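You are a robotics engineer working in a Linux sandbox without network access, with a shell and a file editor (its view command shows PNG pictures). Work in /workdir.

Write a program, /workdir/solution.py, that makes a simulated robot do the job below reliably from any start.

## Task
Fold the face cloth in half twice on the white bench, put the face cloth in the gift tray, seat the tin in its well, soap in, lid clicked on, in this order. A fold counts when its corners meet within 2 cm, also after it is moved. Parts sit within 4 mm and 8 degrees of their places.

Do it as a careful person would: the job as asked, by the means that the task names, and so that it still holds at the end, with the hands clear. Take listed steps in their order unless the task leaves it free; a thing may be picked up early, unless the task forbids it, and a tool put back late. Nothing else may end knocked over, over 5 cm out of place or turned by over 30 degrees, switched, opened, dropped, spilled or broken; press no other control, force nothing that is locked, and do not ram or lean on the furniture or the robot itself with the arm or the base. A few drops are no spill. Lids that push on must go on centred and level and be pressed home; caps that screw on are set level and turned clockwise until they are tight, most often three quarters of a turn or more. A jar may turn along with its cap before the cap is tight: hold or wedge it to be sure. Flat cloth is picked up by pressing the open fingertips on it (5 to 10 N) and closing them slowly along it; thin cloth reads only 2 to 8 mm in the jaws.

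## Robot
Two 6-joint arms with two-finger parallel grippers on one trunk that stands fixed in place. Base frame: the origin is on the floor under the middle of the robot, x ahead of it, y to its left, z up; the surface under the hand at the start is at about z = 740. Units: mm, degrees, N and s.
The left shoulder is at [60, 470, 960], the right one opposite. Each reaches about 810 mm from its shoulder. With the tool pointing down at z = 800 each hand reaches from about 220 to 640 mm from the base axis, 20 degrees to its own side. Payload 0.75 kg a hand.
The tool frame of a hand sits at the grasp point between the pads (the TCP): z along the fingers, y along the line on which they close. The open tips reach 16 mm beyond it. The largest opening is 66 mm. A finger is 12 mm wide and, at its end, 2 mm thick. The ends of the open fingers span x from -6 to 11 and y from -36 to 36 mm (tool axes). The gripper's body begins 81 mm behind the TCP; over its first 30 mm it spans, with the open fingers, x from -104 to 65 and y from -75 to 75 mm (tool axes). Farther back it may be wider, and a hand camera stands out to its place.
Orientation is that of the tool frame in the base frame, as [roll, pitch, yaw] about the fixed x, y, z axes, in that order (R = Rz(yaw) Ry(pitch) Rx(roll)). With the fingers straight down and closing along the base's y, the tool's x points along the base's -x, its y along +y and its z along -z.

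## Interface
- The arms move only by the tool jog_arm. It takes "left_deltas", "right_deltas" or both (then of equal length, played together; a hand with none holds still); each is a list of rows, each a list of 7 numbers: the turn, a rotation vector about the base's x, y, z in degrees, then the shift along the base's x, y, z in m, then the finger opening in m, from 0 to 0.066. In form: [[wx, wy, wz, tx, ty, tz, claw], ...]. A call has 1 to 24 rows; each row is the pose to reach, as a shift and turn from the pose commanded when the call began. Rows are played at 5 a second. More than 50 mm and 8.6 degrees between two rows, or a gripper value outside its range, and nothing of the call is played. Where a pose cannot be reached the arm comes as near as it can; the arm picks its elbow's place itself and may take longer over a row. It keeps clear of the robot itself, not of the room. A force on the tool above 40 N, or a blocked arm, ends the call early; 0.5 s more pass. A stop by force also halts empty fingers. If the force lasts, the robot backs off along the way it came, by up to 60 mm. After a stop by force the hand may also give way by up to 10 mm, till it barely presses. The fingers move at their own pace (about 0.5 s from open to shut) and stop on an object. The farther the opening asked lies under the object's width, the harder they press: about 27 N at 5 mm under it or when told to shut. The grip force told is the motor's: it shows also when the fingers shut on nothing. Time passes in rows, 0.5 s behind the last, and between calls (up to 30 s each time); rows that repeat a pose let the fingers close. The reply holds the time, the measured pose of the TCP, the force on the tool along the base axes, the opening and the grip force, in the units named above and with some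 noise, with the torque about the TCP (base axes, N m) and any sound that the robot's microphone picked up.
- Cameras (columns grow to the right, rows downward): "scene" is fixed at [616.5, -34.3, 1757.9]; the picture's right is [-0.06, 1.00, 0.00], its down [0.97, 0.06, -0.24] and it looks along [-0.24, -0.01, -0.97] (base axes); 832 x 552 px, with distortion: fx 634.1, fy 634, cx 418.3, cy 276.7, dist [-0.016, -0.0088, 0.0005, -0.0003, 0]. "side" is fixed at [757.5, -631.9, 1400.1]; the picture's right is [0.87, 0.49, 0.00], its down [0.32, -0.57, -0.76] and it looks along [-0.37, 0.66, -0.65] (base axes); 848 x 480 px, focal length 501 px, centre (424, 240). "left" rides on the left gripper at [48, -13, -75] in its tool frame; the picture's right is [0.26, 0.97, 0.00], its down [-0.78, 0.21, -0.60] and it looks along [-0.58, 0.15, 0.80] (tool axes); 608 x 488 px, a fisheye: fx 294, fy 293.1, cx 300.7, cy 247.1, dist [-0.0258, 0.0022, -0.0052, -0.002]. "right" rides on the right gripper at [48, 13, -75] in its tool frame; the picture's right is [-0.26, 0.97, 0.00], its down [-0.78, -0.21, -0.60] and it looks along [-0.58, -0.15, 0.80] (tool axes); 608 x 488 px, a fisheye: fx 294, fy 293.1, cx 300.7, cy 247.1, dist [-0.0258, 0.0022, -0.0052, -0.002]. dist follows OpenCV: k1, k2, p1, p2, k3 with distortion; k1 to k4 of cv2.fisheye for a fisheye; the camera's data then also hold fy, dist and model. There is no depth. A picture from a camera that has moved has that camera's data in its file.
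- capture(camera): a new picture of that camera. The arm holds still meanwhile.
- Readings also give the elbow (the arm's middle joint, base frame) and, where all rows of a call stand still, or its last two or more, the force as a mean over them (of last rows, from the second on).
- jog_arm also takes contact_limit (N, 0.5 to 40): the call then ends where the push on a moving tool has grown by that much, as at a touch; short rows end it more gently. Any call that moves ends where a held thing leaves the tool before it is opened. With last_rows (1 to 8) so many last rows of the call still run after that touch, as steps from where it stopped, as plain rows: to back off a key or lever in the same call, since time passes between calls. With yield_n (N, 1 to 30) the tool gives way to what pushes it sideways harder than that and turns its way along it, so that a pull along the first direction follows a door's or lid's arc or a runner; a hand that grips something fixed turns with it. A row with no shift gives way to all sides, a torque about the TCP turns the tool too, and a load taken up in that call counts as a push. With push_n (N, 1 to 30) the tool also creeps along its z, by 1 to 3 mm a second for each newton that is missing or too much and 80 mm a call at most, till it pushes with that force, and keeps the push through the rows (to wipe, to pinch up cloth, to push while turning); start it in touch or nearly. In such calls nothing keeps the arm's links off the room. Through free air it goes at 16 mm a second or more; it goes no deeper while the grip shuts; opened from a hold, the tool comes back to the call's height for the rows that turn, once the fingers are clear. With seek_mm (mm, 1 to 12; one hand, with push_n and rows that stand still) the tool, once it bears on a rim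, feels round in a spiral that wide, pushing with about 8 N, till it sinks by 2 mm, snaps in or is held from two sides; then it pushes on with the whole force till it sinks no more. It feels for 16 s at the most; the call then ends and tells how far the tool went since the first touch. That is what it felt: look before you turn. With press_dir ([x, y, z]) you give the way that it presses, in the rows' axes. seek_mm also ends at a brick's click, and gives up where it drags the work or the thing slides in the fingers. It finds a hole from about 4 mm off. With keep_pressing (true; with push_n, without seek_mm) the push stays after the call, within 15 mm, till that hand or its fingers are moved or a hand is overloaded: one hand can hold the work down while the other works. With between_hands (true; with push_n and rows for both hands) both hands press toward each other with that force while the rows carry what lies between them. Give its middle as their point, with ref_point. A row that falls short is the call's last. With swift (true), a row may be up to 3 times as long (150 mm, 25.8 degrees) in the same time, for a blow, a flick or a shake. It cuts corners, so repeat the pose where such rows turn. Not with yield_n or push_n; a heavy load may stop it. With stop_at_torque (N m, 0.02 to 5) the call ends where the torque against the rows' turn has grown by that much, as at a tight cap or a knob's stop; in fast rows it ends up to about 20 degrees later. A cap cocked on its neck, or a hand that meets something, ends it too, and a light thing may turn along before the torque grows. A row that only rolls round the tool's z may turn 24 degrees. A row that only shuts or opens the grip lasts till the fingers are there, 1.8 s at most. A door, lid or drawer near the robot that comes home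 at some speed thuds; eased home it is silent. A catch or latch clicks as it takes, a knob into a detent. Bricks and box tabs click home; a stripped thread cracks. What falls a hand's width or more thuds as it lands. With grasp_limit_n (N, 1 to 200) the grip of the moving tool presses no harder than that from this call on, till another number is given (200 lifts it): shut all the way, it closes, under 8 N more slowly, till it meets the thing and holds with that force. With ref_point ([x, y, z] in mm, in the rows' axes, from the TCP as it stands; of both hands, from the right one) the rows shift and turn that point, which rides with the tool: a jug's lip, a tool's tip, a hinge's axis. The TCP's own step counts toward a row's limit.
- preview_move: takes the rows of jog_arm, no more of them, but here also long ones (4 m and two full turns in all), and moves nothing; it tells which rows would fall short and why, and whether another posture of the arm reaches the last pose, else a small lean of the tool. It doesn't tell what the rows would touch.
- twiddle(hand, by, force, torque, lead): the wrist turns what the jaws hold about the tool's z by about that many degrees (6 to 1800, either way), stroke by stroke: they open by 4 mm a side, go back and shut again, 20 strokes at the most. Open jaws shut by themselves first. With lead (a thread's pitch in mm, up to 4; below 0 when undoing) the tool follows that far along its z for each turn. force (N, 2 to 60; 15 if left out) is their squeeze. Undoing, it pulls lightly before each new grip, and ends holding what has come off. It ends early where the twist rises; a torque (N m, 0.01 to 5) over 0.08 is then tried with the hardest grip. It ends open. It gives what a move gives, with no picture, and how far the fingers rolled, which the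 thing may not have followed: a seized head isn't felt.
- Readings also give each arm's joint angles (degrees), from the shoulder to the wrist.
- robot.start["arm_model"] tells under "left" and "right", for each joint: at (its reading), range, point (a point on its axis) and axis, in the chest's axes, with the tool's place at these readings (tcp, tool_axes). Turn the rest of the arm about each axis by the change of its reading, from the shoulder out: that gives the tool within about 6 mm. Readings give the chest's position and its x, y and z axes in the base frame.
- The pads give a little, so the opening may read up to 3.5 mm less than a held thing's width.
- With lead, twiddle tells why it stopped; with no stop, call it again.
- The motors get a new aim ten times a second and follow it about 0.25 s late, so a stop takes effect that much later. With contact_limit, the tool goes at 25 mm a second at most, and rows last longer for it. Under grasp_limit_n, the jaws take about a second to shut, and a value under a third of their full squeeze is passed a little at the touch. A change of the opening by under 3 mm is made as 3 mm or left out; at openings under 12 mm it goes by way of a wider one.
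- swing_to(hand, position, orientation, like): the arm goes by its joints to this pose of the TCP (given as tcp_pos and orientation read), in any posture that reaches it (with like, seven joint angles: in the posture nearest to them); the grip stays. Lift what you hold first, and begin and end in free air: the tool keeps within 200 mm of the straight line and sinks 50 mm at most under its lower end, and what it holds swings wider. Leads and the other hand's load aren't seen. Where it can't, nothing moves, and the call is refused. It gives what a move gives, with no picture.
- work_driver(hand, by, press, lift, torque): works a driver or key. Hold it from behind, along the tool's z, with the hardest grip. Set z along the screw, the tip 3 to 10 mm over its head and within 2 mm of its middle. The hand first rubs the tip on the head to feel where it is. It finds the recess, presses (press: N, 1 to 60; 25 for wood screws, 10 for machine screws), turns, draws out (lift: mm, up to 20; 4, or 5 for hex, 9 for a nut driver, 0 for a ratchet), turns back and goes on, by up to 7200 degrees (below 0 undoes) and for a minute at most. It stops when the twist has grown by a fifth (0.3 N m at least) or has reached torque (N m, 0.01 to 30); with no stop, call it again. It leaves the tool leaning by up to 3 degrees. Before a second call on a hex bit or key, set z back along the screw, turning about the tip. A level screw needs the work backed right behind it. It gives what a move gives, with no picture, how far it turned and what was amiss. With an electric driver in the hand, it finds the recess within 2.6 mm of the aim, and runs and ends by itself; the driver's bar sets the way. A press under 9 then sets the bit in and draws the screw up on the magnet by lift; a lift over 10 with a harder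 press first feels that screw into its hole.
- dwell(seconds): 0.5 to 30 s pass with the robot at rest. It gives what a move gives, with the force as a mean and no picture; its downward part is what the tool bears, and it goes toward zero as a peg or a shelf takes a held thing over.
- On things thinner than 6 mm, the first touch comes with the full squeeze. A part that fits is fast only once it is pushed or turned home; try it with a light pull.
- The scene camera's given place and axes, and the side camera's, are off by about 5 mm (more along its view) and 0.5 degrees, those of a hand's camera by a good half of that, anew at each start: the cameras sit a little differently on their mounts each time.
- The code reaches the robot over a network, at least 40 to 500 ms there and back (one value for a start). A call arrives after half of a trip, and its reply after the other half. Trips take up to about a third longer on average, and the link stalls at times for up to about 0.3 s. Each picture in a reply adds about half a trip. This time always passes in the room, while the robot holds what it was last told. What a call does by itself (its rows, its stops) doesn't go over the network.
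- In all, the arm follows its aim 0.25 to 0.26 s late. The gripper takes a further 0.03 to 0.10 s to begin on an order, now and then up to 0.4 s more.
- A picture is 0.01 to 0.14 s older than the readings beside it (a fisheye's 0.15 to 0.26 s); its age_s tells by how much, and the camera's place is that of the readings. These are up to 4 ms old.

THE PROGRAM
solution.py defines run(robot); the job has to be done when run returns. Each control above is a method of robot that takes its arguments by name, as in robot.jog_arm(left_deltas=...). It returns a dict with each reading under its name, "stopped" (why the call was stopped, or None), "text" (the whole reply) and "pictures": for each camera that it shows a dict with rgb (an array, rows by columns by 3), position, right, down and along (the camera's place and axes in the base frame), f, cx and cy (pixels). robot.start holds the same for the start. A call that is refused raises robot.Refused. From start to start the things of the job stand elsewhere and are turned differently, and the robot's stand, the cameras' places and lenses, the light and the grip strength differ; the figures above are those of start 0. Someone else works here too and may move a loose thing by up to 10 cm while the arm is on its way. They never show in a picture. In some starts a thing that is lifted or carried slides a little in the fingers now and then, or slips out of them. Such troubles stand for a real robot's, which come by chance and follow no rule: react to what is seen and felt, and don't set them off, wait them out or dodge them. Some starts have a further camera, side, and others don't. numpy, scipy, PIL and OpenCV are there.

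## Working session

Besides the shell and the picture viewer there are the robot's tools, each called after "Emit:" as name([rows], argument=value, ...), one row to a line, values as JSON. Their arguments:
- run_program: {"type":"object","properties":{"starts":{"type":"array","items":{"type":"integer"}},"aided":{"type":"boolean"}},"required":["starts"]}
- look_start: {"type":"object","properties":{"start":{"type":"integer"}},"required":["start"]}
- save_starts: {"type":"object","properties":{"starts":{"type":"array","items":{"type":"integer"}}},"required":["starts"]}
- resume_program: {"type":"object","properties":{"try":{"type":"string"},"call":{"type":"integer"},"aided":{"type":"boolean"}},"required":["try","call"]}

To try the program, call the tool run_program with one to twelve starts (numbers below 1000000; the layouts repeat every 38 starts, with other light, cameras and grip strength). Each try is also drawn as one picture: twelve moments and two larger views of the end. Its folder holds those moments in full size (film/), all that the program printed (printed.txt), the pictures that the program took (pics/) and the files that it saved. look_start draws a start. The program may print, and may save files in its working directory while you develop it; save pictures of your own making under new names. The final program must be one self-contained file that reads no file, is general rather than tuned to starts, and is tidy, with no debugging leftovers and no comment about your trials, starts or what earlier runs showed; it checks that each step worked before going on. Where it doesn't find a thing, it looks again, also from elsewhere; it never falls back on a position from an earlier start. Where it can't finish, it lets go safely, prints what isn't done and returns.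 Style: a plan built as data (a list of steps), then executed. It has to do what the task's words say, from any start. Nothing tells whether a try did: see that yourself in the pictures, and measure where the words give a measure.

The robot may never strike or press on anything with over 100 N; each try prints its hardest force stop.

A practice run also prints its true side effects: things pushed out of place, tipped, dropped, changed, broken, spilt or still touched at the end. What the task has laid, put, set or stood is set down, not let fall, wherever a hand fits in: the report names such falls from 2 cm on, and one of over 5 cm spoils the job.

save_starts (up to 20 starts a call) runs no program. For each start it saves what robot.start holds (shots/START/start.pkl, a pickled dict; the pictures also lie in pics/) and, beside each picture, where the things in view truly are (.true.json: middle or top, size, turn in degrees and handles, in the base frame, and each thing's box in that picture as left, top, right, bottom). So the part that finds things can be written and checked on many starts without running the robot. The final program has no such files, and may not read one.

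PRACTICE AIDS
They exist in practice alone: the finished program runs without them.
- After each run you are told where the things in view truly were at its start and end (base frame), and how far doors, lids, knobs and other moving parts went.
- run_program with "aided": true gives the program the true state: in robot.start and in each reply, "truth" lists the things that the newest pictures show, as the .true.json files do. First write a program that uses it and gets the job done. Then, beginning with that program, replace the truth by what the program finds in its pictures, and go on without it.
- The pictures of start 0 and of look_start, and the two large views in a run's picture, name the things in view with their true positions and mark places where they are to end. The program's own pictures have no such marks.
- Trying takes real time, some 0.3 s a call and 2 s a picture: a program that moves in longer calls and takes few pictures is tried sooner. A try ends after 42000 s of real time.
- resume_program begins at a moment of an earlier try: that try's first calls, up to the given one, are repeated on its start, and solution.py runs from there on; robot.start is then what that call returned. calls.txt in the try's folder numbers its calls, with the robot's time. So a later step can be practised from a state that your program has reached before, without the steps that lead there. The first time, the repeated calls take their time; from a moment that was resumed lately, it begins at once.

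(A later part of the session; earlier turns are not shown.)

```bash
cd /workdir; cat src/f_cal.py src/h_pack.py src/y_plan.py
```

```text
# ---------------------------------------------------------------- getting ready

class Job:
    """The robot and what is known about the work so far."""

    def __init__(self, robot):
        self.rig = Rig(robot)
        self.tray = self.scene = self.near_edge = None
        self.way_down = {}    # for each hand that holds something: poses that lead to a place for putting it down
        self.let_go_at = {}   # for each part that was taken to the well: where its top was left

    def let_go_safely(self):
        """Sets down what the hands hold, opens them and takes them away."""
        rig, way_down, self.way_down = self.rig, self.way_down, {}
        with suppress(Trouble):
            for hand in way_down:
                rig.grip([hand], 0)
            if any(rig.arms[hand].width > 2 for hand in way_down):
                rig.follow({hand: [rig.arms[hand].raised_to(poses[0][2, 3])] + poses for hand, poses in way_down.items()}, step=16, hold=2)
        for hand, arm in rig.arms.items():
            with suppress(Trouble):
                rig.grip([hand], min(arm.width + 24, OPEN), 3)
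                self.park([hand])

    def park(self, hands=HANDS):
        """Lifts the hands and takes them out to their own sides, clear of the work and of the cameras' view."""
        goals = {}
        for hand in hands:
            arm = self.rig.arms[hand]
            rest = tool_pose(level(arm.shoulder + [280, SIDE[hand] * 10, 0], BENCH + 230), 0)
            if self.rig.distance(hand, rest) > 25:
                goals[hand] = [arm.raised_to(BENCH + 130), rest]
        if goals:
            self.rig.follow(goals, step=44, hold=1)

    def aim(self, hand, target, distance, swing=0.0, lean=10):
        """A pose within reach whose camera has the target in the free part of its picture."""
        arm = self.rig.arms[hand]
        for extra in range(0, 300, 20):
            for angle in range(lean, 51, 2):
                pose = tool_pose(target, arm.toward(target) + swing, angle,
                                 point=(30 - 0.22 * (distance + extra + 75), 0, distance + extra))
                if arm.reaches(pose, 8):
                    return pose
        raise Trouble("no view within reach")

    def survey_cloth(self, height=3.0):
        self.park()
        self.scene = self.rig.look("scene")
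        outline = cloth_outline(self.scene, height)
        if outline is None:
            raise Trouble("the cloth was not found")
        return outline


def update_tray(job, scene):
    """Finds the tray anew where arm and cloth leave it in sight, and returns by how much it has moved."""
    covered = (scene.teal > 0.1) | ((scene.light < 0.4) & (scene.warm < 0.1))
    covered = cv2.dilate(cv2.morphologyEx(covered.astype(np.uint8), cv2.MORPH_OPEN, np.ones((4, 4))), np.ones((5, 5)))
    view, before = scene.posed(scene.pose), job.tray
    view.clear = scene.clear * (1 - covered)
    fit = find_tray(view, [15, 15, 0.5, 0.1, 0.1, 5], azimuth_of(job.tray[:3, 0]))
    if fit:
        job.tray = upright(fit.pose)
    return np.linalg.norm(step_between(before, job.tray))


def sight(job, hand, target, locate):
    """Views a landmark from three sides. Returns the joints and its pose in the camera's frame for each.

    The fingers in these pictures show how the camera sits on the hand.
    """
    rig, arm = job.rig, job.rig.arms[hand]
    views = []
    for swing, lean, distance in ((0, 20, 200), (25, 30, 230), (-25, 14, 220)):
        rig.follow({hand: [job.aim(hand, target, distance, swing, lean)]}, step=44, opening=OPEN, hold=2)
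        views.append((rig.look(hand, mask=False), arm.joints))
    job.park([hand])
    fingers = fit_shape([view.posed(arm.stated_mount) for view, _ in views], finger_edges, np.eye(4),
                        [2.5] * 3 + [0.2] * 3, (28, 20, 12, 8, 5, 3, 2), arm.stated_mount[:3, 3])
    if fingers.support < 0.6:
        raise Trouble("the %s fingers were not recognised" % hand)
    arm.mount = inverse(fingers.pose) @ arm.stated_mount
    sightings = []
    for view, joints in views:
        view.pose = arm.true_pose(joints) @ arm.mount
        for body in finger_bodies(OPEN):
            view.hide(place(arm.true_pose(joints), body))
        fit = locate(view)
        if fit and fit.support > 0.55 and fit.seen > 0.4:
            sightings.append((joints, inverse(view.pose) @ fit.pose))
    if len(sightings) < 2:
        raise Trouble("the %s hand did not see its landmark" % hand)
    return sightings


def adjust(arm, sightings, landmark, freedom):
    """Learns the arm's errors from sightings of a landmark on the bench, and returns where that truly lies."""
    mount = arm.mount

    def located(x):
        return nudged(landmark, np.array([x[0], x[1], 0, 0, 0, x[2]]))

    def misfit(x):
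        arm.offsets, arm.shift, arm.mount = x[3:9], x[9:12], nudged(mount, x[12:])
        gaps = [step_between(arm.true_pose(joints) @ arm.mount @ seen, located(x)) for joints, seen in sightings]
        return (np.array(gaps) / [0.7, 0.7, 0.7, 0.2, 0.2, 0.2]).ravel()

    spread = freedom + [0.5, 0.4, 0.4, 2, 2, 2] + [3] * 3 + [0.4] * 3 + [0.2] * 3
    x = np.zeros(len(spread))
    for scale in (100, 10, 2):
        x = solve(misfit, x, spread, scale, rounds=3)
    if np.abs(misfit(x)).max() > 8:
        arm.offsets, arm.shift = np.zeros(6), np.zeros(3)
        raise Trouble("the %s hand's views do not agree" % arm.hand)
    return located(x)


def calibrate_left(job):
    """Learns how the left arm and the scene camera are off, with the tray as their common landmark."""
    rig = job.rig
    job.park()
    rough = find_tray(rig.look("scene"), [15, 15, 8, 0.5, 0.5, 5])
    if not rough:
        raise Trouble("the tray was not found")
    yaw = azimuth_of(rough.pose[:3, 0])
    guess = upright(rough.pose)
    sightings = sight(job, "left", guess[:3, 3], lambda view: find_tray(view, [20, 20, 15, 3, 3, 5], yaw))
    job.tray = adjust(rig.left, sightings, guess, [8, 8, 1])
    scene = rig.look("scene")
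    fit = fit_tray([scene], job.tray, [5, 5, 8, 0.5, 0.5, 0.5], scene.pose[:3, 3])
    if fit.support < 0.55:
        raise Trouble("the tray has moved")
    rig.fixed["scene"] = job.tray @ inverse(fit.pose) @ scene.pose


def calibrate_right(job):
    """Learns how the right arm is off, with the cloth as the landmark."""
    outline = job.survey_cloth()
    job.near_edge = bench_edges(job.scene, outline)[0]
    landmark = frame(outline.mean(0))
    edges = [outline_edge(outline - outline.mean(0))]
    sightings = sight(job, "right", landmark[:3, 3], lambda view: fit_shape(
        [view], lambda _eye: edges, landmark, [20, 20, 15, 3, 3, 5], (45, 30, 15, 8, 4, 3, 2)))
    adjust(job.rig.right, sightings, landmark, [1, 1, 0.2])


# ---------------------------------------------------------------- packing the tin

CARRY_HEIGHT = 46.0   # of a part's foot above the bench


def righting(pose):
    """The least turn that stands the pose's z axis upright."""
    return turn(unit(np.cross(pose[:3, 2], UP) + 1e-12) * tilt_of(pose))


def lean_of(pose):
    return 180 - tilt_of(pose)


def facing(pose):
    return azimuth_of(pose[:3, 1]) - 90


def hull_of(part, pose):
    ring = circle(part.radius + 1.5, 1.0, count=12).points
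    return place(pose, np.vstack([ring, ring - UP * (part.height + 2)]))


def well_point(job, height):
    return level(place(job.tray, (WELL_X, 0, 0)), BENCH + height)


def well_azimuth(job):
    """The way the left hand faces at the well."""
    square = azimuth_of(job.tray[:3, 0]) + 90
    return square + np.clip(wrapped(job.rig.left.toward(well_point(job, 0)) - square), -45, 45)


def grasp_pose(part, pose, azimuth, lean):
    return frame(pose[:3, 3], righting(pose).T) @ tool_pose(-UP * part.depth, azimuth, lean, point=FINGERTIPS)


def holding(held, top, azimuth):
    """The tool pose that has the held part upright with its top at this point."""
    rotation = righting(held)
    rotation = turn(UP * (azimuth - facing(rotation))) @ rotation
    return frame(top - rotation @ held[:3, 3], rotation)


def best_azimuth(job, part, pose, lean, obstacles):
    """The way to face a part that suits the arm's joints and leaves the fingers room."""
    arm = job.rig.left

    def merit(swing):
        grasp = grasp_pose(part, pose, arm.toward(pose[:3, 3]) + swing, lean)
        fingers = place(grasp, [(5, side * 37, z) for side in (-1, 1) for z in (16, 0)])
        room = np.linalg.norm(obstacles[:, None, :2] - fingers[:, :2], axis=2).min()
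        return min(arm.margin([moved(grasp, UP * 90), grasp]), 18) + 2 * min(room, 14) - abs(swing) / 15

    return arm.toward(pose[:3, 3]) + max(range(-100, 101, 20), key=merit)


def likely_spots(job, part, scene):
    """Where the part may be: where it was let go, where the scene camera sees its like, and what a look along the bench shows."""
    if part.name in job.let_go_at:
        yield job.let_go_at.pop(part.name)
    for spot in spots(scene, part, Chart(BENCH + part.height + 3, 2.0), 5, 40):
        yield spot
    for y in np.arange(-140, 281, 140) + job.tray[1, 3]:
        target = np.array([job.near_edge + 90, y, BENCH + part.height + 3])
        job.rig.follow({"left": [job.aim("left", target, 190)]}, step=44, opening=OPEN, hold=2)
        yield from spots(job.rig.look("left"), part, Chart.around(target, 170, 1.5), 2, 40)


def spot_part(job, part):
    """Finds a part from afar and makes sure of it from above. Returns its pose and the hand's azimuth and lean for it."""
    rig, arm = job.rig, job.rig.left
    job.park()
    scene = rig.look("scene")
    update_tray(job, scene)
    lean = 3 + arm.least_lean(lambda lean: [tool_pose(well_point(job, height), well_azimuth(job), lean, point=FINGERTIPS)
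                                            for height in (15, 90)], 15)
    others = [spot for each in (SOAP, LID) if each is not part
              for spot in spots(scene, each, Chart(BENCH + each.height + 3, 2.0), 1)]
    walls = place(job.tray, np.vstack([edge.points for edge in tray_edges(UP)[5:]]))
    obstacles = np.vstack([walls] + [circle(LID.radius, 0).points + spot for spot in others])
    for spot in likely_spots(job, part, scene):
        note("spot", spot)
        if spot[0] < job.near_edge or any(np.linalg.norm((spot - other)[:2]) < 25 for other in others):
            continue
        above = moved(grasp_pose(part, frame(spot), best_azimuth(job, part, frame(spot), lean, obstacles), lean), UP * 85)
        if arm.margin([above]) < -20:
            continue
        rig.follow({"left": [above]}, step=44, opening=OPEN, hold=2)
        fit = find_part(rig.look("left"), part, spot, 60)
        probe(job, "spot", (part.name, fit))
        if fit:
            return fit.pose, best_azimuth(job, part, fit.pose, lean, obstacles), lean
    raise Trouble("the %s was not found" % part.name)


def fetch(job, part):
    """Picks a part up with the lean that the hand needs at the well. Returns its pose in the tool frame."""
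    rig, arm = job.rig, job.rig.left
    pose, azimuth, lean = spot_part(job, part)
    rig.follow({"left": [moved(grasp_pose(part, pose, azimuth, lean), UP * 65)]})
    for _ in range(3):
        rig.settle("left", moved(grasp_pose(part, pose, azimuth, lean), pose[:3, 2] * (part.depth + 9)), within=1.5, tries=3)
        fit = fit_part(rig.look("left"), part, pose, 0.7)
        probe(job, "hover", (part.name, fit))
        if fit.support < 0.5:
            raise Trouble("the %s has moved" % part.name)
        pose, before = fit.pose, pose
        if np.linalg.norm(pose[:3, 3] - before[:3, 3]) < 2.5:
            break
    grasp = grasp_pose(part, pose, azimuth, lean)
    rig.follow({"left": [grasp]}, step=6, hold=1)
    rig.grip(["left"], 0, grasp_limit_n=part.squeeze)
    probe(job, "gripped", (part.name, Fit(pose, 1, 1)))
    if not holds(arm, part):
        raise Trouble("the %s was missed" % part.name)
    job.way_down = {"left": [moved(grasp, UP * CARRY_HEIGHT), grasp]}
    return inverse(arm.pose) @ pose


def holds(arm, part):
    return abs(arm.width + 1 - 2 * part.radius) < 5


def in_hand(job, view, part, held):
    """Where the part now sits in the fingers. The view is masked where the part covers it."""
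    arm = job.rig.left
    for doubt in (0.6, 1.8):
        fit = fit_part(view, part, arm.pose @ held, doubt)
        probe(job, "held", (part.name, fit))
        if fit.support > 0.6 and holds(arm, part):
            view.hide(hull_of(part, fit.pose))
            return inverse(arm.pose) @ fit.pose
    raise Trouble("the %s has slipped" % part.name)


def sight_mouth(job, view, part):
    """The middle of the mouth that the part goes to, from a close view, or None if the tray is not where it was."""
    tray = fit_tray([view], job.tray, [4, 4, 1.5, 0.5, 0.5, 1.5], well_point(job, BLOCK_HEIGHT))
    mouth = fit_shape([view], part.mouth_edges, tray.pose @ frame((WELL_X, 0, part.mouth)), [0.7, 0.7, 0.3, 0.01, 0.01, 0.01], (5, 3, 2))
    probe(job, "well", (tray, mouth))
    if tray.support < 0.6 or mouth.support < 0.5:
        return None
    job.tray = upright(tray.pose)
    return mouth.pose[:3, 3]


def bring_to_well(job, part, held):
    """Carries the part round the cloth and centres it just above the mouth. Returns the hold and the mouth's middle."""
    rig, arm = job.rig, job.rig.left
    height = BENCH + CARRY_HEIGHT + part.height
    rig.follow({"left": [holding(held, level(place(arm.pose, held[:3, 3]), height), facing(arm.pose))]}, step=14)
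    for attempt in range(3):
        beside = holding(held, level(place(job.tray, (WELL_X - 20, -TRAY_HALF[1] - 40, 0)), height), well_azimuth(job))
        if attempt:
            rig.follow({"left": [beside]}, step=26, hold=1)
            update_tray(job, rig.look("scene"))
        above = holding(held, well_point(job, max(part.mouth + 24, CARRY_HEIGHT) + part.height), well_azimuth(job))
        if not arm.reaches(above, -6):
            raise Trouble("the well is out of reach with this hold")
        rig.follow({"left": [beside, above]}, step=26, hold=2)
        view = rig.look("left")
        held = in_hand(job, view, part, held)
        mouth = sight_mouth(job, view, part)
        for _ in range(3):
            if mouth is None:
                break
            rig.settle("left", holding(held, mouth + UP * (part.height + 5), well_azimuth(job)), within=0.9)
            view = rig.look("left")
            held = in_hand(job, view, part, held)
            tray = fit_shape([view], tray_edges, job.tray, [2, 2, 1.5, 0.5, 0.5, 0.5], (8, 5, 3, 2), mouth)
            foot = arm.pose @ held @ frame(-UP * part.height)
            note("miss", foot[:3, 3] - mouth, tilt_of(foot), "tray", tray.support, place(tray.pose, (WELL_X, 0, part.mouth)) - mouth)
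            if tray.support < 0.55 or np.linalg.norm(place(tray.pose, (WELL_X, 0, part.mouth)) - mouth) > 3.5:
                rig.follow({"left": [above]}, step=14)
                break
            if np.hypot(*(foot[:2, 3] - mouth[:2])) < 1.3 and tilt_of(foot) < 2.5:
                return held, mouth
    raise Trouble("the %s could not be centred" % part.name)


def lower(job, held, part, point):
    """Takes the held part's foot straight down to a point, and returns by how much it stays above that."""
    rig, arm = job.rig, job.rig.left
    rig.follow({"left": [holding(held, point + UP * part.height, facing(arm.pose))]}, step=3, hold=2)
    return place(arm.pose @ held, -UP * part.height)[2] - point[2]


def let_go(job, part, held):
    rig, arm = job.rig, job.rig.left
    job.way_down, job.let_go_at[part.name] = {}, place(arm.pose, held[:3, 3])
    rig.grip(["left"], min(2 * part.radius + 7, OPEN), 3)
    probe(job, "opened", (part.name, None))
    rig.follow({"left": [moved(arm.pose, UP * 22)]}, step=7)


def view_well(job):
    """A close view of the well, and the pose that the top of the seated tin has in it."""
    rig = job.rig
    for _ in range(3):
        rig.follow({"left": [reaching(rig.left, well_point(job, 80), well_azimuth(job), 20)]}, opening=OPEN, hold=2)
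        view = rig.look("left")
        tray = fit_tray([view], job.tray, [4, 4, 1.5, 0.5, 0.5, 1.5], well_point(job, BLOCK_HEIGHT))
        if tray.support > 0.55:
            return view, tray.pose @ frame((WELL_X, 0, TIN_TOP))
        job.park()
        update_tray(job, rig.look("scene"))
    raise Trouble("the well was not found")


def rim_in_place(view, seat):
    rim = fit_shape([view], rim_edges, seat, [1, 1, 2, 2, 2, 0.01], (6, 4, 3, 2))
    note("rim", rim.support, rim.pose[:3, 3] - seat[:3, 3], tilt_of(rim.pose))
    return rim.support > 0.6 and np.linalg.norm(rim.pose[:3, 3] - seat[:3, 3]) < 3.5 and tilt_of(rim.pose) < 5


def lid_on_tin(job):
    """The lid's pose, and how far its top is from where it is when clicked on. None where it does not lie on the tin."""
    view, seat = view_well(job)
    fit = find_part(view, LID, place(seat, UP * LID_RISE), 20)
    probe(job, "seated", ("lid", fit))
    if fit is None or np.linalg.norm(fit.pose[:3, 3] - seat[:3, 3]) > 16:
        return None
    note("lid", fit.pose[:3, 3] - place(seat, UP * LID_RISE), tilt_of(fit.pose))
    return fit.pose, fit.pose[:3, 3] - place(seat, UP * LID_RISE)


def seat_tin(job):
    held = fetch(job, TIN)
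    for _ in range(4):
        held, mouth = bring_to_well(job, TIN, held)
        short = lower(job, held, TIN, mouth - UP * (BLOCK_HEIGHT - TRAY_FLOOR + 1))
        note("short", short)
        if short > 4.5:
            job.rig.grip(["left"], 0, 6, push_n=8, press_dir=[0, 0, -1], seek_mm=4)
        if place(job.rig.left.pose @ held, -UP * TIN.height)[2] < mouth[2] - 6:
            return let_go(job, TIN, held)
    raise Trouble("the tin does not go into its well")


def tin_is_seated(job):
    return rim_in_place(*view_well(job))


def add_soap(job):
    """Sinks the soap into the tin until the fingertips are just above the rim, and lets it go."""
    arm, held = job.rig.left, fetch(job, SOAP)
    for _ in range(4):
        held, mouth = bring_to_well(job, SOAP, held)
        depth = arm.tips[2] - place(arm.pose @ held, -UP * SOAP.height)[2] - 3
        short = lower(job, held, SOAP, mouth - UP * depth)
        note("short", short, depth)
        if short < depth - 4:
            return let_go(job, SOAP, held)
    raise Trouble("the soap does not go into the tin")


def soap_is_in(job):
    view, seat = view_well(job)
    found = spots(view, SOAP, Chart.around(seat[:3, 3], 60, 1.0), 1)
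    return rim_in_place(view, seat) and any(np.linalg.norm(spot - seat[:3, 3]) < 8 for spot in found)


def set_lid(job):
    held, job.rig.sounds = fetch(job, LID), ""
    for _ in range(5):
        held, mouth = bring_to_well(job, LID, held)
        short = lower(job, held, LID, mouth - UP * 5)
        note("short", short)
        if short < 2.5:
            return let_go(job, LID, held)
    raise Trouble("the lid does not go over the rim")


def lid_is_set(job):
    return lid_on_tin(job) is not None


def click_lid(job):
    """Presses on the middle of the lid, harder and harder until it snaps. A lid that lies askew is only nudged level."""
    rig, arm = job.rig, job.rig.left
    found = lid_on_tin(job)
    if found is None:
        raise Trouble("the lid is not on the tin")
    lid = found[0]
    touch = reaching(arm, lid[:3, 3] + UP * 5, well_azimuth(job), 12)
    rig.grip(["left"], 0, grasp_limit_n=200)
    rig.settle("left", touch, within=1.5)
    rig.follow({"left": [moved(touch, -UP * 6)]}, step=2)
    for force in (19, 26, 32) if tilt_of(lid) < 5 else (8,):
        rig.press("left", force, [0] * 12)
        note("press", force, rig.sounds)
        if "snap" in rig.sounds:
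            break
    rig.press("left", 1, [0] * 8)
    rig.follow({"left": [moved(arm.pose, UP * 25)]}, step=7)


def lid_has_clicked(job):
    found = lid_on_tin(job)
    return found is not None and "snap" in job.rig.sounds and tilt_of(found[0]) < 5 and np.linalg.norm(found[1]) < 3.5


# ---------------------------------------------------------------- the plan

Step = namedtuple("Step", "name action check tries")

PLAN = [
    Step("get to know the left arm", calibrate_left, None, 4),
    Step("get to know the right arm", calibrate_right, None, 4),
    Step("fold the cloth once", fold_away, cloth_is_halved, 1),
    Step("fold the cloth a second time", fold_across, cloth_is_quartered, 1),
    Step("lay the cloth in the tray", carry_cloth, cloth_is_in_tray, 1),
    Step("seat the tin in its well", seat_tin, tin_is_seated, 5),
    Step("put the soap in the tin", add_soap, soap_is_in, 5),
    Step("set the lid on the tin", set_lid, lid_is_set, 5),
    Step("click the lid on", click_lid, lid_has_clicked, 4),
]


def carry_out(job, step):
    """Tries a step until its check is passed, and tells whether it was."""
    for _ in range(step.tries):
        try:
            step.action(job)
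            if step.check is None or step.check(job):
                return True
            print("%s: the result is not right" % step.name)
        except Trouble as trouble:
            print("%s: %s" % (step.name, trouble))
            job.let_go_safely()
    return False


def run(robot):
    job, to_do = Job(robot), list(PLAN)
    while to_do and carry_out(job, to_do[0]):
        to_do.pop(0)
    job.let_go_safely()
    print("Not done: %s." % "; ".join(step.name for step in to_do) if to_do else "All done.")
```

```bash
cd /workdir; cat dev/hooks.py dev/x18.py dev/t68.py dev/t70.py; ls runs | tail -30
```

```text
# ---- dev hooks
import pickle, builtins, sys, traceback, time as _time
np.set_printoptions(precision=1, suppress=True, linewidth=200)
_OUT = open('out.txt', 'w')
def note(*a): builtins.print(*a, file=_OUT, flush=True)
class Spy:
    def __init__(s, robot):
        s.robot, s.start, s.Refused, s.log, s.truth, s.time = robot, robot.start, robot.Refused, [], {}, 0
        s.take(robot.start)
    def take(s, r):
        tr = r.get('truth')
        if isinstance(tr, dict): tr = tr['things']
        for t in tr or []:
            if 'centre' in t or t['name'] == 'white bench': s.truth[t['name']] = t
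        s.time = r.get('time', s.time)
    def __getattr__(s, name):
        def call(**k):
            r = getattr(s.robot, name)(**k); s.take(r)
            s.log.append((name, k, r))
            if name == 'capture': note(len(s.log), 'capture', k['camera'])
            else:
                hs = [h for h in HANDS if h + '_deltas' in k]
                note(len(s.log), name, 't', r.get('time'), {a: b for a, b in k.items() if 'deltas' not in a} or '',
                     *['%s n%d %s F%s w%s' % (h[0], len(k[h + '_deltas']), np.array(r[h + '_tcp_pos']), np.array(r[h + '_force']), r[h + '_grip_width']) for h in hs], r['stopped'] or '')
            return r
        return call
LAYOUTS={(528, -172): 0, (504, -229): 1, (535, -55): 2, (547, -192): 3, (502, -126): 4, (569, -114): 5, (519, -187): 6, (561, -174): 7, (515, -216): 8, (456, -69): 9, (541, -204): 10, (516, -167): 11, (496, -126): 12, (450, -85): 13, (570, -78): 14, (480, -226): 15, (510, -221): 16, (486, -248): 17, (524, -122): 18, (516, -221): 19, (559, -143): 20, (504, -21): 21, (517, -96): 22, (467, -146): 23, (525, -134): 24, (550, -177): 25, (521, -64): 26, (471, -132): 27, (498, -128): 28, (501, -223): 29, (464, -2): 30, (434, -138): 31, (486, -108): 32, (501, -93): 33, (495, -196): 34, (539, -171): 35, (533, -148): 36, (532, -252): 37}
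def layout():
    c=[t for t in (SPY.start['truth']['things'] if isinstance(SPY.start['truth'],dict) else SPY.start['truth']) if t['name']=='face cloth'][0]['centre']
    return LAYOUTS[min(LAYOUTS,key=lambda k:abs(k[0]-c[0])+abs(k[1]-c[1]))]
def run(robot):
    global SPY
    SPY = Spy(robot); job = Job(SPY); SPY.job = job; SPY.extra = {}
    try: experiment(job)
    except Exception: builtins.print(traceback.format_exc().split('\n')[-2][-200:]); note(traceback.format_exc())
    finally:
        for e in SPY.log:
            for p in e[2].get('pictures', {}).values(): p.pop('rgb', None)
        cal = {h: (a.offsets, a.shift, a.mount) for h, a in job.rig.arms.items()}
        st = {**SPY.start, "pictures": {c: {k: v for k, v in p.items() if k != "rgb"} for c, p in SPY.start["pictures"].items()}}
        pickle.dump(dict(start=st, log=SPY.log, cal=cal, fixed=job.rig.fixed, tray=job.tray, extra=SPY.extra), open('log.pkl', 'wb'))
def prepare(job):
    calibrate_left(job); t=SPY.truth['gift tray']; SPY.W=job.tray@inverse(frame(level(t['centre'],740),turn(UP*t['yaw']))); SPY.W=frame(job.tray[:3,3]-level(t['centre'],740))
    calibrate_right(job); tcorners(); note('cal',job.rig.right.offsets,job.rig.right.shift,SPY.W[:3,3])
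ORDER=[]
def tcorners():
    c=np.array(SPY.truth['face cloth']['own_corners'],float)
    if not ORDER:
        a=np.degrees(np.arctan2(*(c-c.mean(0))[:,[1,0]].T)); ORDER.extend(int(np.argmin(np.abs(wrapped(a-t)))) for t in (135,-135,-45,45))
    return place(SPY.W,c[ORDER])
def I(a): return ' '.join('%d'%round(x) for x in np.ravel(a))
NAMES={'tin':'soap tin','soap':'round soap','lid':'soap tin lid'}
LOOKS={}
def probe(job,tag,data=None):
    job=SPY.job; rig=job.rig
    if tag in('spot','hover','gripped','held','well','opened','seated'):
        arm=rig.left; SPY.extra.setdefault('parts',[]).append((tag,len(SPY.log),arm.pose,arm.width,[tuple(d) if isinstance(d,Fit) else d for d in data],dict(SPY.truth)))
        if tag=='well' or NAMES[data[0]] not in SPY.truth: return
        t=SPY.truth['gift tray']; T=SPY.W@frame(level(t['centre'],740),turn(UP*t['yaw']))
        name,f=data[:2]; t=SPY.truth[NAMES[name]]; h={'tin':28,'soap':24,'lid':13}[name]; c=place(SPY.W,t['centre'])
        note('##',tag,name,'true',c,'tilt',t['tilt'],'in tray',place(inverse(T),c+UP*h/2),'tips-top',arm.tips-c-UP*h/2,
             *(['fit-true',place(f.pose,(0,0,-h/2))-c,'tilt %.1f sup %.2f seen %.2f'%(tilt_of(f.pose),f.support,f.seen)] if f else ['nofit'])); return
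    for c in LOOKS.get(tag,[]): rig.look(c)
    c=tcorners(); tips={h:a.tips for h,a in rig.arms.items()}
    SPY.extra.setdefault('probe',[]).append((tag,len(SPY.log),c,tips,{h:a.width for h,a in rig.arms.items()},data,SPY.truth['face cloth']['top_z'],dict(P),{h:a.pose for h,a in rig.arms.items()}))
    note('##',tag,c.round().tolist())
    if tag in('fold2','carried','end'): print(tag[0]+'%d'%np.linalg.norm(c[:,None,:2]-c[:,:2],axis=2).max(),end=' ')
LOOKS.update(pinch3=['left'],hang3=['left'],down3=['left'],open3=['left'],carried=['left'])
STARTS=[1,6,7,14,17,18,20,29,33,35,36,37]
VARIANTS=[dict(tip3=-32,twist3=20),dict(tip3=-32,twist3=40),dict(tip3=-22,twist3=30)]
def experiment(job):
    i=STARTS.index(layout())
    prepare(job); fold_away(job); fold_across(job)
    for cycle in range(2):
        P.update(VARIANTS[i%3])
        carry_cloth(job,cycle>0)
        c=tcorners()
        if np.linalg.norm(c[:,None,:2]-c[:,:2],axis=2).max()>40: break
    job.survey_cloth()
from ld import *
load(globals())
I=lambda a:' '.join('%3d'%round(x) for x in np.ravel(a))
keys=sys.argv[2].split(','); rows=[]
for run in sorted(glob.glob('runs/%s_*'%sys.argv[1]),key=lambda r:int(r.split('start')[1])):
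    st=run.split('start')[1]
    R=Replay(run[5:]); pr=R.d['extra'].get('probe',[]); idx=[i for i,p in enumerate(pr) if p[0]=='fold2']+[len(pr)]
    for cyc,(i,j) in enumerate(zip(idx,idx[1:])):
        Q=pr[j-1][7]; K=None; g={}
        for p in pr[i:j]:
            if p[5] is not None: K=p[5]
            w=p[4]['left']; g.setdefault(p[0],(place(inverse(K),p[2]),place(inverse(K)@p[8]['left'],[(3.5,w/2+2,16),(3.5,-w/2,16)]),w))
        if 'carried' not in g: continue
        a,b=g['fold2'][0],g['carried'][0]; sp=lambda c:np.linalg.norm(c[:,None,:2]-c[:,:2],axis=2).max()
        d=(b-b[2])-(a-a[2]); o=[3,0,1]
        rows.append((I([Q[k] for k in keys]),'%3s.%d'%(st,cyc),I([g[t][1][0,2] for t in('touch3','down3','open3')]),I([g['pinch3'][2],g['down3'][2]]),I((a-a[2])[o,:2]),I(d[o,0]),I(d[o,1]),I(b[:,:2].mean(0)),I(b[[3,0,1,2],2]),I([sp(a),sp(b)])))
print(keys,'|st|lo z touch,down,open|w|before c3 c0 c1 (xy rel c2)|dx 3 0 1|dy 3 0 1|mean|z|spread')
for r in sorted(rows): print(*r,sep='|')
from ld import *
load(globals())
I=lambda a:' '.join('%3d'%round(x) for x in np.ravel(a))
rows=[];X=[]
for rn in sys.argv[1].split(','):
  for run in sorted(glob.glob('runs/%s_*'%rn),key=lambda r:int(r.split('start')[1])):
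    d=pickle.load(open(run+'/log.pkl','rb')); pr=d['extra'].get('probe',[]); g={}
    for p in pr: g.setdefault(p[0],p)
    if 'fold2' not in g: continue
    K=g['fold2'][5]; Ki=inverse(K); c=place(Ki,g['fold2'][2]); f1=place(Ki,g['fold1'][2]); l2=g['lift2']; dn=g['down2']; cd=place(Ki,dn[2]); tip=place(Ki,dn[3]['right'])
    l=place(Ki,l2[2]); lt=place(Ki,l2[3]['right'])
    naim=sum(p[0]=='aim2' for p in pr); aim=[p for p in pr if p[0]=='aim2'][-1]
    r=(c-c[2])[[3,0,1],:2]; X.append(r.ravel())
    rows.append((round(r[0,0]),rn,run.split('start')[1].rjust(3),I(r),'f1 c0-c3',I((f1[0]-f1[3])[:2]),'c1-c2',I((f1[1]-f1[2])[:2]),'w2 %.1f'%dn[4]['right'],'tip-c3',I(tip-cd[3]),'est-c3',I((place(Ki,aim[5][0])-cd[3])[:2]),'c2-tip',I(cd[2]-tip),'c2end-tip',I((c[2]-tip)[:2]),'z',I(c[[1,2],2]),naim))
for r in sorted(rows): print(*r[1:])
X=np.array(X); print(X.mean(0).round(1),X.std(0).round(1)); np.save('/tmp/folds.npy',X)
031_start81
031_start85
031_start88
031_start89
031_start92
031_start97
032_start102
032_start107
032_start76
032_start78
032_start79
032_start80
032_start81
032_start85
032_start88
032_start89
032_start92
032_start97
033_start105
033_start109
033_start111
033_start112
033_start113
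033_start77
033_start82
033_start83
033_start90
033_start93
033_start94
033_start96
```

```bash
cd /workdir; python3 dev/t68.py 033 tip3,twist3; python3 dev/t68.py 032 tip3,gap; python3 dev/t70.py 033; grep still runs/033_*/out.txt
```

```text
['tip3', 'twist3'] |st|lo z touch,down,open|w|before c3 c0 c1 (xy rel c2)|dx 3 0 1|dy 3 0 1|mean|z|spread
-22  30| 83.0|  0  31  10| 12  10|  1   8  -7   6  -8   1|  2  -4  -1| -4  -4  -3| -1   5|  3   5  12  22| 11  14
-22  30| 83.1|  2  35  16| 13  11|  3   4 -11   2  -9  -2| -2  -3   2| -7  -3  -2|  2  -6|  3   4  13  22| 14  16
-22  30| 94.0|  2  32  12| 11  10|  6   8  -4   7  -9   0| 11  -4   3| -4  -5  -1|  7   1|  3   3  10  23| 17  25
-22  30| 94.1|  4  32  12| 10  10| 17   6  -8   1  -6  -2|  5   4   4| -5   0   2| 14   3|  3   3   9  22| 25  26
-22  30|109.0|  1  30  11| 12  11|-11   1 -23  -8   0  -5|-10   1   2|-13  -2  -2|  4  -9|  3   8  15  26| 25  25
-22  30|109.1|  1  31  12| 13  12|-21 -12 -23 -10   1  -7| -7   4  -1| -8   6  -2|  7  -7|  3   7  14  21| 25  34
-32  20| 90.0|  4  31  10| 12  11| -3   3 -11   2 -12   0| -2  -6  -1| -9  -7  -5| -2   3|  3   6  13  23| 12  17
-32  20| 90.1|  3  30  10| 13  11| -5  -7 -16  -6 -12  -6| -4  -4   5| -7  -6  -1| -2 -13|  3   6  14  21| 17  24
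-32  20| 96.0|  3  30  10| 14  10| 10   0   1   1  -8   2|  2  -3   3| -5  -6  -5|  2  -2|  3   3   8  20| 18  17
-32  20| 96.1|  0  34  13| 11   9| 12  -4  -2  -5  -5  -4|  0   4   2|-19  -3   1|  5 -23|  3   3   7  13| 17  26
-32  20|111.0|  1  29   8| 12  11| -2   4  -9   5  -8  -2|  0  -6  -1|-10 -11  -8| -1 -12|  3   5  13  22| 10  16
-32  20|111.1|  4  27   8| 14  12| -2  -6 -15  -5  -9  -9| -4  -4  -1| -9  -6  -2| -5 -10|  3   7  14  22| 16  21
-32  40| 82.0|  2  29  10| 12  11| -5   4 -11   4 -12  -1|  2  -5   3| -6  -3  -5| -6  -7|  3   6  13  22| 12  16
-32  40| 82.1|  1  28   9| 13  11| -3  -2 -16   2  -9  -5| -1   2   4| -2   1   2| -1  -5|  3   7  14  23| 16  15
-32  40|105.0|  3  30  10| 11   9| -1   6 -10   5  -9   4|  5  -5   2|-17  -9  -4| -3  -9|  3   7  11  23| 11  20
-32  40|105.1|  3  29  10| 12  11|  3 -11 -16  -3  -7   0|  8   2   5|  0   3   1| -1 -12|  3   8  13  20| 20  27
-32  40|112.0|  3  32  12| 10   9|  7   5  -3   6  -5   3|  6  -5   1|  3  -2   0| -5   1|  3   3  11  21| 12  21
-32  40|112.1|  2  31  10| 11  10| 14   7  -8   5  -4   3|  8  -2   2| 12   8   3| -4 -11|  3   3  10  19| 21  32
['tip3', 'gap'] |st|lo z touch,down,open|w|before c3 c0 c1 (xy rel c2)|dx 3 0 1|dy 3 0 1|mean|z|spread
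-22  14| 76.0|  2  31  10| 12  12| -5   5 -10   7 -10  -1| -5  -4  -1|-14  -7  -9| -5 -11|  3   8  14  21| 12  15
-22  14| 76.1|  1  27   7| 14  12| -9  -9 -14   0 -11 -10|  6   4   0| -3   1   1|  8  -6|  3   5  11  18| 15  14
-22  14| 76.2|  2  30  10| 12  11| -2 -11 -10   0 -11 -10|  7   5   3| -1  -2   2| 17  -4|  3   3   9  18| 14  15
-22  14| 85.0|  3  31  11| 12  12|-18  -7 -16  -4 -15  -3| -3  -6  -2|-14  -4  -7| -1  -2|  3   8  14  21| 20  30
-22  14| 85.1|  2  29   9| 11  10|-20 -22 -21  -9 -17 -12| 10   5   2| -5   0  -1|  6 -17|  3   3  10  14| 30  29
-22  14| 85.2|  2  28   8| 11  10|-10 -27 -17  -9 -14 -13|  6   5   1| -7  -1  -1|  9 -11|  3   3   8  14| 29  34
-22  14| 89.0|  2  29  10| 13  12|  0   3  -7  -2  -9  -2| -5  -7  -1| -9  -5  -3| -2   1|  3   7  14  22| 10  16
-22  14| 89.1|  2  29  10| 14  12| -5  -6 -14  -7 -10  -6|  1   2   2|-11  -3  -3|  6 -11|  3   5  12  22| 16  17
-22  14| 89.2|  2  30  10| 13  12| -4 -17 -12 -11  -8  -9| -9  -1  -1|-17  -1  -1|  0 -11|  3   3   9  15| 17  36
-22  14| 97.0|  3  28   9| 11  10|  1   2  -7   2  -9   1| -6  -2   0| -7   1  -2| -1   9|  3   8  14  23| 10   9
-22  14| 97.1|  4  28   8| 13  12| -5  -5  -9   2  -9  -2|  1  -1   0| -3  -1   0|  3  -4|  3   9  14  22|  9  10
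-22  14| 97.2|  3  28   8| 13  12| -4  -8 -10   1  -9  -2|  5   0   3| -5  -3  -2|  3  -6|  3   6  13  22| 10  15
-22  15| 78.0|  1  28   9| 13  12| -1   1  -9   0 -12  -4| -8  -2   1|-16  -1  -2|  3 -10|  3   8  14  20| 13  17
-22  15| 78.1|  1  28  11| 13  12| -9 -15 -11  -1 -12  -6| -1  -7   0|-15 -12  -4| -3 -21|  3   3   9  16| 17  32
-22  15| 78.2|  3  31  12| 12  11| -7 -31 -17 -14 -10 -11| -1  -3  -1| -7  -3  -1| -3 -20|  3   3   7  12| 32  39
-22  15| 80.0|  3  31  12| 10   9|  5   5  -3   3 -10   0|  3  -3   4| -8  -3  -3|  5   3|  3   4  10  22| 16  14
-22  15| 80.1|  2  27   9| 12  11|  8  -3  -6   0  -6  -3| -1  -6   0| -4  -7  -3|  6  -1|  3   3  11  22| 14  19
-22  15| 80.2|  2  32  14| 13  12|  7  -7 -12  -7  -6  -6| -1  -1   2| -5  -2   3|  3  -4|  3   3  13  20| 19  19
-22  15| 92.0|  6  31  10| 12  11| -5   2 -12  -1 -11   0|  2  -3   2|-14  -6  -3|  1  -1|  3  14  13  22| 12  16
-22  15| 92.1|  3  30  10| 12  10| -3 -12 -15  -7  -9  -3| 17   8   3|  1   2  -1| 15  -7|  3   3   8  17| 16  22
-22  15| 92.2|  3  29  12| 13  12| 14 -12  -7  -5  -5  -4|  0   6   3| -9   2   2| 12  -4|  5   3   8  17| 22  26
-22  15|102.0|  0  32  14| 12  11|  0   1  -5   4 -11  -1| -8 -13  -2|-10 -10  -4| -2  -3|  3   7  13  21| 11  19
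-22  15|102.1|  3  30  11| 12  12| -7 -10 -18  -6 -13  -6|  1   4   3| -9   2  -1|  5 -13|  3   5  12  18| 19  19
-22  15|102.2|  2  31  12| 13  12| -6 -18 -14  -5 -10  -7|  7   5   1| -7   1  -1| 16  -4|  3   3   9  16| 19  25
-22  18| 79.0|  2  33  14| 13  12| -5   4 -11   2 -10  -1| -5  -4  -1|-11  -8  -6| -3  -4|  3   8  14  22| 11  16
-22  18| 79.1|  4  30  13| 13  12|-10  -6 -15  -5 -11  -6|  1  -5   2|-15  -8  -6| -4 -17|  3   7  14  20| 16  24
-22  18| 79.2|  4  34  16| 12  12|-10 -21 -21 -13  -9 -12| 12   7   3|  3   5   2| 13 -12|  3   3  11  17| 24  19
-22  18| 81.0|  3  32  14| 12  11|  1   5  -8   5  -8  -2| -4  -5   2|-13  -7  -5| -4  -7|  3   7  14  21| 11  13
-22  18| 81.1|  3  34  16| 14  12| -3  -8 -13  -2  -6  -7| -5   6   3|-15   3  -1| -4 -15|  3   4  12  19| 13  24
-22  18| 81.2|  3  31  12| 12  12| -9 -23  -7   1  -3  -8| 12   6   2| -2   1   1|  0 -18|  3   3  10  16| 24  27
-22  18| 88.0|  2  32  13| 12  11|  4   6  -4   4  -7  -3|-13 -14  -4|-18  -9  -5| -7  -4|  3   7  14  21| 14  18
-22  18| 88.1|  2  33  15| 14  13| -9 -12 -18  -5 -11  -8|  2   0   3|-12  -7  -5| -9 -23|  3   6  13  20| 18  25
-22  18| 88.2|  2  32  14| 11  11| -7 -24 -18 -12  -9 -13| 17  10   1| -4   0   1| -1 -21|  2   5  21  30| 25  30
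-22  18|107.0|  2  31  12| 13  12|  2  11  -7   8  -7   1| -7 -12  -1|-13  -7  -7| -6 -11|  3   5  15  23| 13  19
-22  18|107.1|  1  30  12| 16  15| -5  -2 -19   3  -8  -5| -2   7   3|-13   2  -2| -2 -11|  3   6  13  21| 19  19
-22  18|107.2|  2  29  12| 14  13| -8 -14 -12   5  -6  -6|  2  -3   0| -8  -5  -1| -2 -11|  3   4  13  20| 19  24
033 109 -11   1 -23  -8   0  -5 f1 c0-c3 -11 -14 c1-c2 -21  -2 w2 6.3 tip-c3  40 -75  16 est-c3   5   1 c2-tip  21  64  26 c2end-tip -28  72 z  16  23 3
033  82  -5   4 -11   4 -12  -1 f1 c0-c3  -7  -1 c1-c2  -8   1 w2 6.2 tip-c3  37 -74  17 est-c3  -1   0 c2-tip  13  56  34 c2end-tip -31  69 z  15  23 2
033  90  -3   3 -11   2 -12   0 f1 c0-c3 -10  -2 c1-c2 -10   3 w2 6.0 tip-c3  40 -70  15 est-c3  -1   3 c2-tip  21  60  15 c2end-tip -37  67 z  14  24 2
033 111  -2   4  -9   5  -8  -2 f1 c0-c3  -7  -1 c1-c2 -10  -1 w2 5.8 tip-c3  35 -74  16 est-c3  -4  -2 c2-tip  15  61  35 c2end-tip -33  69 z  15  22 2
033 105  -1   6 -10   5  -9   4 f1 c0-c3 -12  -1 c1-c2 -10   6 w2 6.0 tip-c3  39 -68  16 est-c3  -1   4 c2-tip  28  54  16 c2end-tip -38  62 z  15  25 2
033  83   1   8  -7   6  -8   1 f1 c0-c3  -9  -2 c1-c2 -11   2 w2 6.5 tip-c3  35 -74  17 est-c3  -6  -2 c2-tip  27  62   6 c2end-tip -36  66 z  14  23 2
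033  94   6   8  -4   7  -9   0 f1 c0-c3 -11  -2 c1-c2 -11   4 w2 6.5 tip-c3  29 -77  14 est-c3  -7  -2 c2-tip  32  56  13 c2end-tip -32  70 z  13  25 2
033 112   7   5  -3   6  -5   3 f1 c0-c3 -11   1 c1-c2 -13   4 w2 6.1 tip-c3  38 -65  17 est-c3  -5   5 c2-tip  25  60   6 c2end-tip -45  62 z  14  24 2
033  96  10   0   1   1  -8   2 f1 c0-c3 -10  -1 c1-c2  -9   6 w2 6.4 tip-c3  46 -66  15 est-c3   1   4 c2-tip  26  54   9 c2end-tip -56  64 z  13  23 2
[ 0.3  4.4 -8.5  3.1 -7.9  0.2] [6.2 2.5 6.5 4.5 3.4 2.5]
runs/033_start105/out.txt:still 100 100
runs/033_start105/out.txt:still 103 103
runs/033_start105/out.txt:still 98 98
runs/033_start109/out.txt:still 107 107
runs/033_start109/out.txt:still 104 104
runs/033_start109/out.txt:still 99 99
runs/033_start111/out.txt:still 101 101
runs/033_start111/out.txt:still 101 101
runs/033_start111/out.txt:still 91 91
runs/033_start112/out.txt:still 101 101
runs/033_start112/out.txt:still 99 99
runs/033_start112/out.txt:still 96 96
runs/033_start113/out.txt:still 111 0
runs/033_start77/out.txt:still 104 0
runs/033_start82/out.txt:still 103 103
runs/033_start82/out.txt:still 98 98
runs/033_start82/out.txt:still 91 91
runs/033_start83/out.txt:still 104 104
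runs/033_start83/out.txt:still 101 101
runs/033_start83/out.txt:still 93 93
runs/033_start90/out.txt:still 102 102
runs/033_start90/out.txt:still 98 98
runs/033_start90/out.txt:still 91 91
runs/033_start93/out.txt:still 102 0
runs/033_start94/out.txt:still 107 107
runs/033_start94/out.txt:still 95 95
runs/033_start94/out.txt:still 90 90
runs/033_start96/out.txt:still 104 104
runs/033_start96/out.txt:still 103 103
runs/033_start96/out.txt:still 91 91
```

```bash
cd /workdir; cat dev/ld.py | head -80; for s in 77 93 113; do echo; tail -8 runs/033_start$s/out.txt | cut -c1-250; ls runs/033_start$s/pics | tail -3; done
```

```text
import glob,pickle,json,sys,time
import numpy as np
np.set_printoptions(precision=2,suppress=True,linewidth=200)
def load(g,parts='a-y'):
    for f in sorted(glob.glob('/workdir/src/[%s]_*.py'%parts)): exec(compile(open(f).read(),f,'exec'),g)
def start(i): return pickle.load(open(f'/workdir/shots/{i}/start.pkl','rb'))
def truth(i):
    out={}
    for c in('scene','left','right','side'):
        for t in json.load(open(f'/workdir/shots/{i}/pics/000_{c}.true.json'))['things']:
            if 'centre' in t or t['name']=='white bench': out.setdefault(t['name'],t)
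    return out
def grid(ims,cols,w,name='a'):
    import cv2
    ims=[cv2.resize(np.ascontiguousarray(i),(w,int(i.shape[0]*w/i.shape[1])),interpolation=cv2.INTER_AREA if w<i.shape[1] else cv2.INTER_CUBIC) for i in ims]; rows=[]
    for k in range(0,len(ims),cols):
        r=ims[k:k+cols]; h=max(i.shape[0] for i in r)
        rows.append(np.hstack([np.pad(i,((0,h-i.shape[0]),(0,0),(0,0))) for i in r]+[np.zeros((h,w,3),np.uint8)]*(cols-len(r))))
    cv2.imwrite(f'/workdir/dev/img/{name}.png',np.vstack(rows)[:,:,::-1])
def draw(v,sets,scale=1,crop=None,mask=True):
    import cv2
    im=v.rgb.copy()
    if mask: im[v.clear==0]=im[v.clear==0]*0.6+[70,0,70]
    im=cv2.resize(im.astype(np.uint8),None,fx=scale,fy=scale,interpolation=cv2.INTER_CUBIC)
    for P,col in sets:
        for p in v.project(P).reshape(-1,3-1): cv2.circle(im,(int(round((p[0]+.5)*scale-.5)),int(round((p[1]+.5)*scale-.5))),1,col,-1)
    if crop is not None:
        c=v.project(crop[0])*scale; r=crop[1]*scale; im=np.pad(im,((r,r),(r,r),(0,0))); im=im[int(c[1]):int(c[1])+2*r,int(c[0]):int(c[0])+2*r]
    return im
class Replay:
    class Refused(Exception): pass
    def __init__(s,run):
        import cv2,re
        s.dir='/workdir/runs/'+run; s.d=pickle.load(open(s.dir+'/log.pkl','rb')); s.log=s.d['log']; s.n=0
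        s.start=s.d.get('start') or start(int(re.search(r'start(\d+)',run).group(1)))
        for c,p in s.start['pictures'].items():
            if 'rgb' not in p: p['rgb']=s.rgb(0,c)
    def rgb(s,n,c):
        import cv2
        fs=[f for f in sorted(glob.glob(s.dir+'/pics/*.png')) if '/000_' not in f]
        f=fs[s.captures().index(n)] if n else f'{s.dir}/pics/000_{c}.png'; assert c in f.split('/')[-1]
        return cv2.imread(f)[:,:,::-1].copy()
    def reply(s,n):
        r=dict(s.log[n-1][2]); r['pictures']={c:{**p,'rgb':s.rgb(n,c)} for c,p in r.get('pictures',{}).items()}; return r
    def __getattr__(s,name):
        def call(**k):
            s.n+=1; assert s.log[s.n-1][0]==name,(s.n,name,s.log[s.n-1][0]); return s.reply(s.n)
        return call
    def truth(s,n):
        out={}
        for r in [s.start]+[e[2] for e in s.log[:n]]:
            tr=r.get('truth')
            if isinstance(tr,dict): tr=tr['things']
            for t in tr or []:
                if 'centre' in t or t['name']=='white bench': out[t['name']]=t
        return out
    def captures(s,cam=None): return [i+1 for i,e in enumerate(s.log) if e[0]=='capture' and cam in (None,e[1]['camera'])]
    def view(s,G,n):
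        """calibrated view of call n, and the rig at that time"""
        rig=G['Rig'](s); rig.fixed=s.d['fixed']
        for h,a in rig.arms.items(): a.offsets,a.shift,a.mount=s.d['cal'][h]
        for e in s.log[:n][::-1]:
            if 'time' in e[2]:
                for a in rig.arms.values(): a.read(e[2])
                break
        s.n=n-1; return rig.look(s.log[n-1][1]['camera']),rig
def scatter(x,y,c=None,title='',w=300,h=240,lines=False):
    import cv2
    im=np.full((h,w,3),255,np.uint8); x,y=np.asarray(x,float),np.asarray(y,float)
    lo=np.array([x.min(),y.min()]); hi=np.array([x.max(),y.max()]); sp=np.maximum(hi-lo,1e-6)
    f=lambda a,b:(int(10+(a-lo[0])/sp[0]*(w-20)),int(h-22-(b-lo[1])/sp[1]*(h-44)))
    cv2.line(im,f(lo[0],0),f(hi[0],0),(200,200,200)); cv2.line(im,f(0,lo[1]),f(0,hi[1]),(200,200,200))
    for i in range(len(x)):
        u=0 if c is None else float(np.clip(c[i],-1,1)); cv2.circle(im,f(x[i],y[i]),2,(int(120+135*u),int(120-120*abs(u)),int(120-135*u)) if abs(u)<.88 else ((255,0,0) if u>0 else (0,0,255)),-1)
    cv2.putText(im,'%s y %.2f..%.2f'%(title,lo[1],hi[1]),(4,13),0,.42,(0,0,0)); cv2.putText(im,'x %.2f..%.2f'%(lo[0],hi[0]),(4,h-5),0,.42,(0,0,0)); cv2.rectangle(im,(0,0),(w-1,h-1),(0,0,0)); return im

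                  ~~~~~~~~~^^^^^
  File "solution.py", line 1074, in fold_away
    pinch(job, outline, grips, P["op1"], 1)
    ~~~~~^^^^^^^^^^^^^^^^^^^^^^^^^^^^^^^^^^
  File "solution.py", line 1027, in pinch
    raise Trouble("the cloth has moved")
<run_path>.Trouble: the cloth has moved

023_scene.png
031_left.json
031_left.png

                  ~~~~~~~~~^^^^^
  File "solution.py", line 1074, in fold_away
    pinch(job, outline, grips, P["op1"], 1)
    ~~~~~^^^^^^^^^^^^^^^^^^^^^^^^^^^^^^^^^^
  File "solution.py", line 1027, in pinch
    raise Trouble("the cloth has moved")
<run_path>.Trouble: the cloth has moved

021_scene.png
031_left.json
031_left.png

                  ~~~~~~~~~^^^^^
  File "solution.py", line 1074, in fold_away
    pinch(job, outline, grips, P["op1"], 1)
    ~~~~~^^^^^^^^^^^^^^^^^^^^^^^^^^^^^^^^^^
  File "solution.py", line 1027, in pinch
    raise Trouble("the cloth has moved")
<run_path>.Trouble: the cloth has moved

023_scene.png
032_left.json
032_left.png
```

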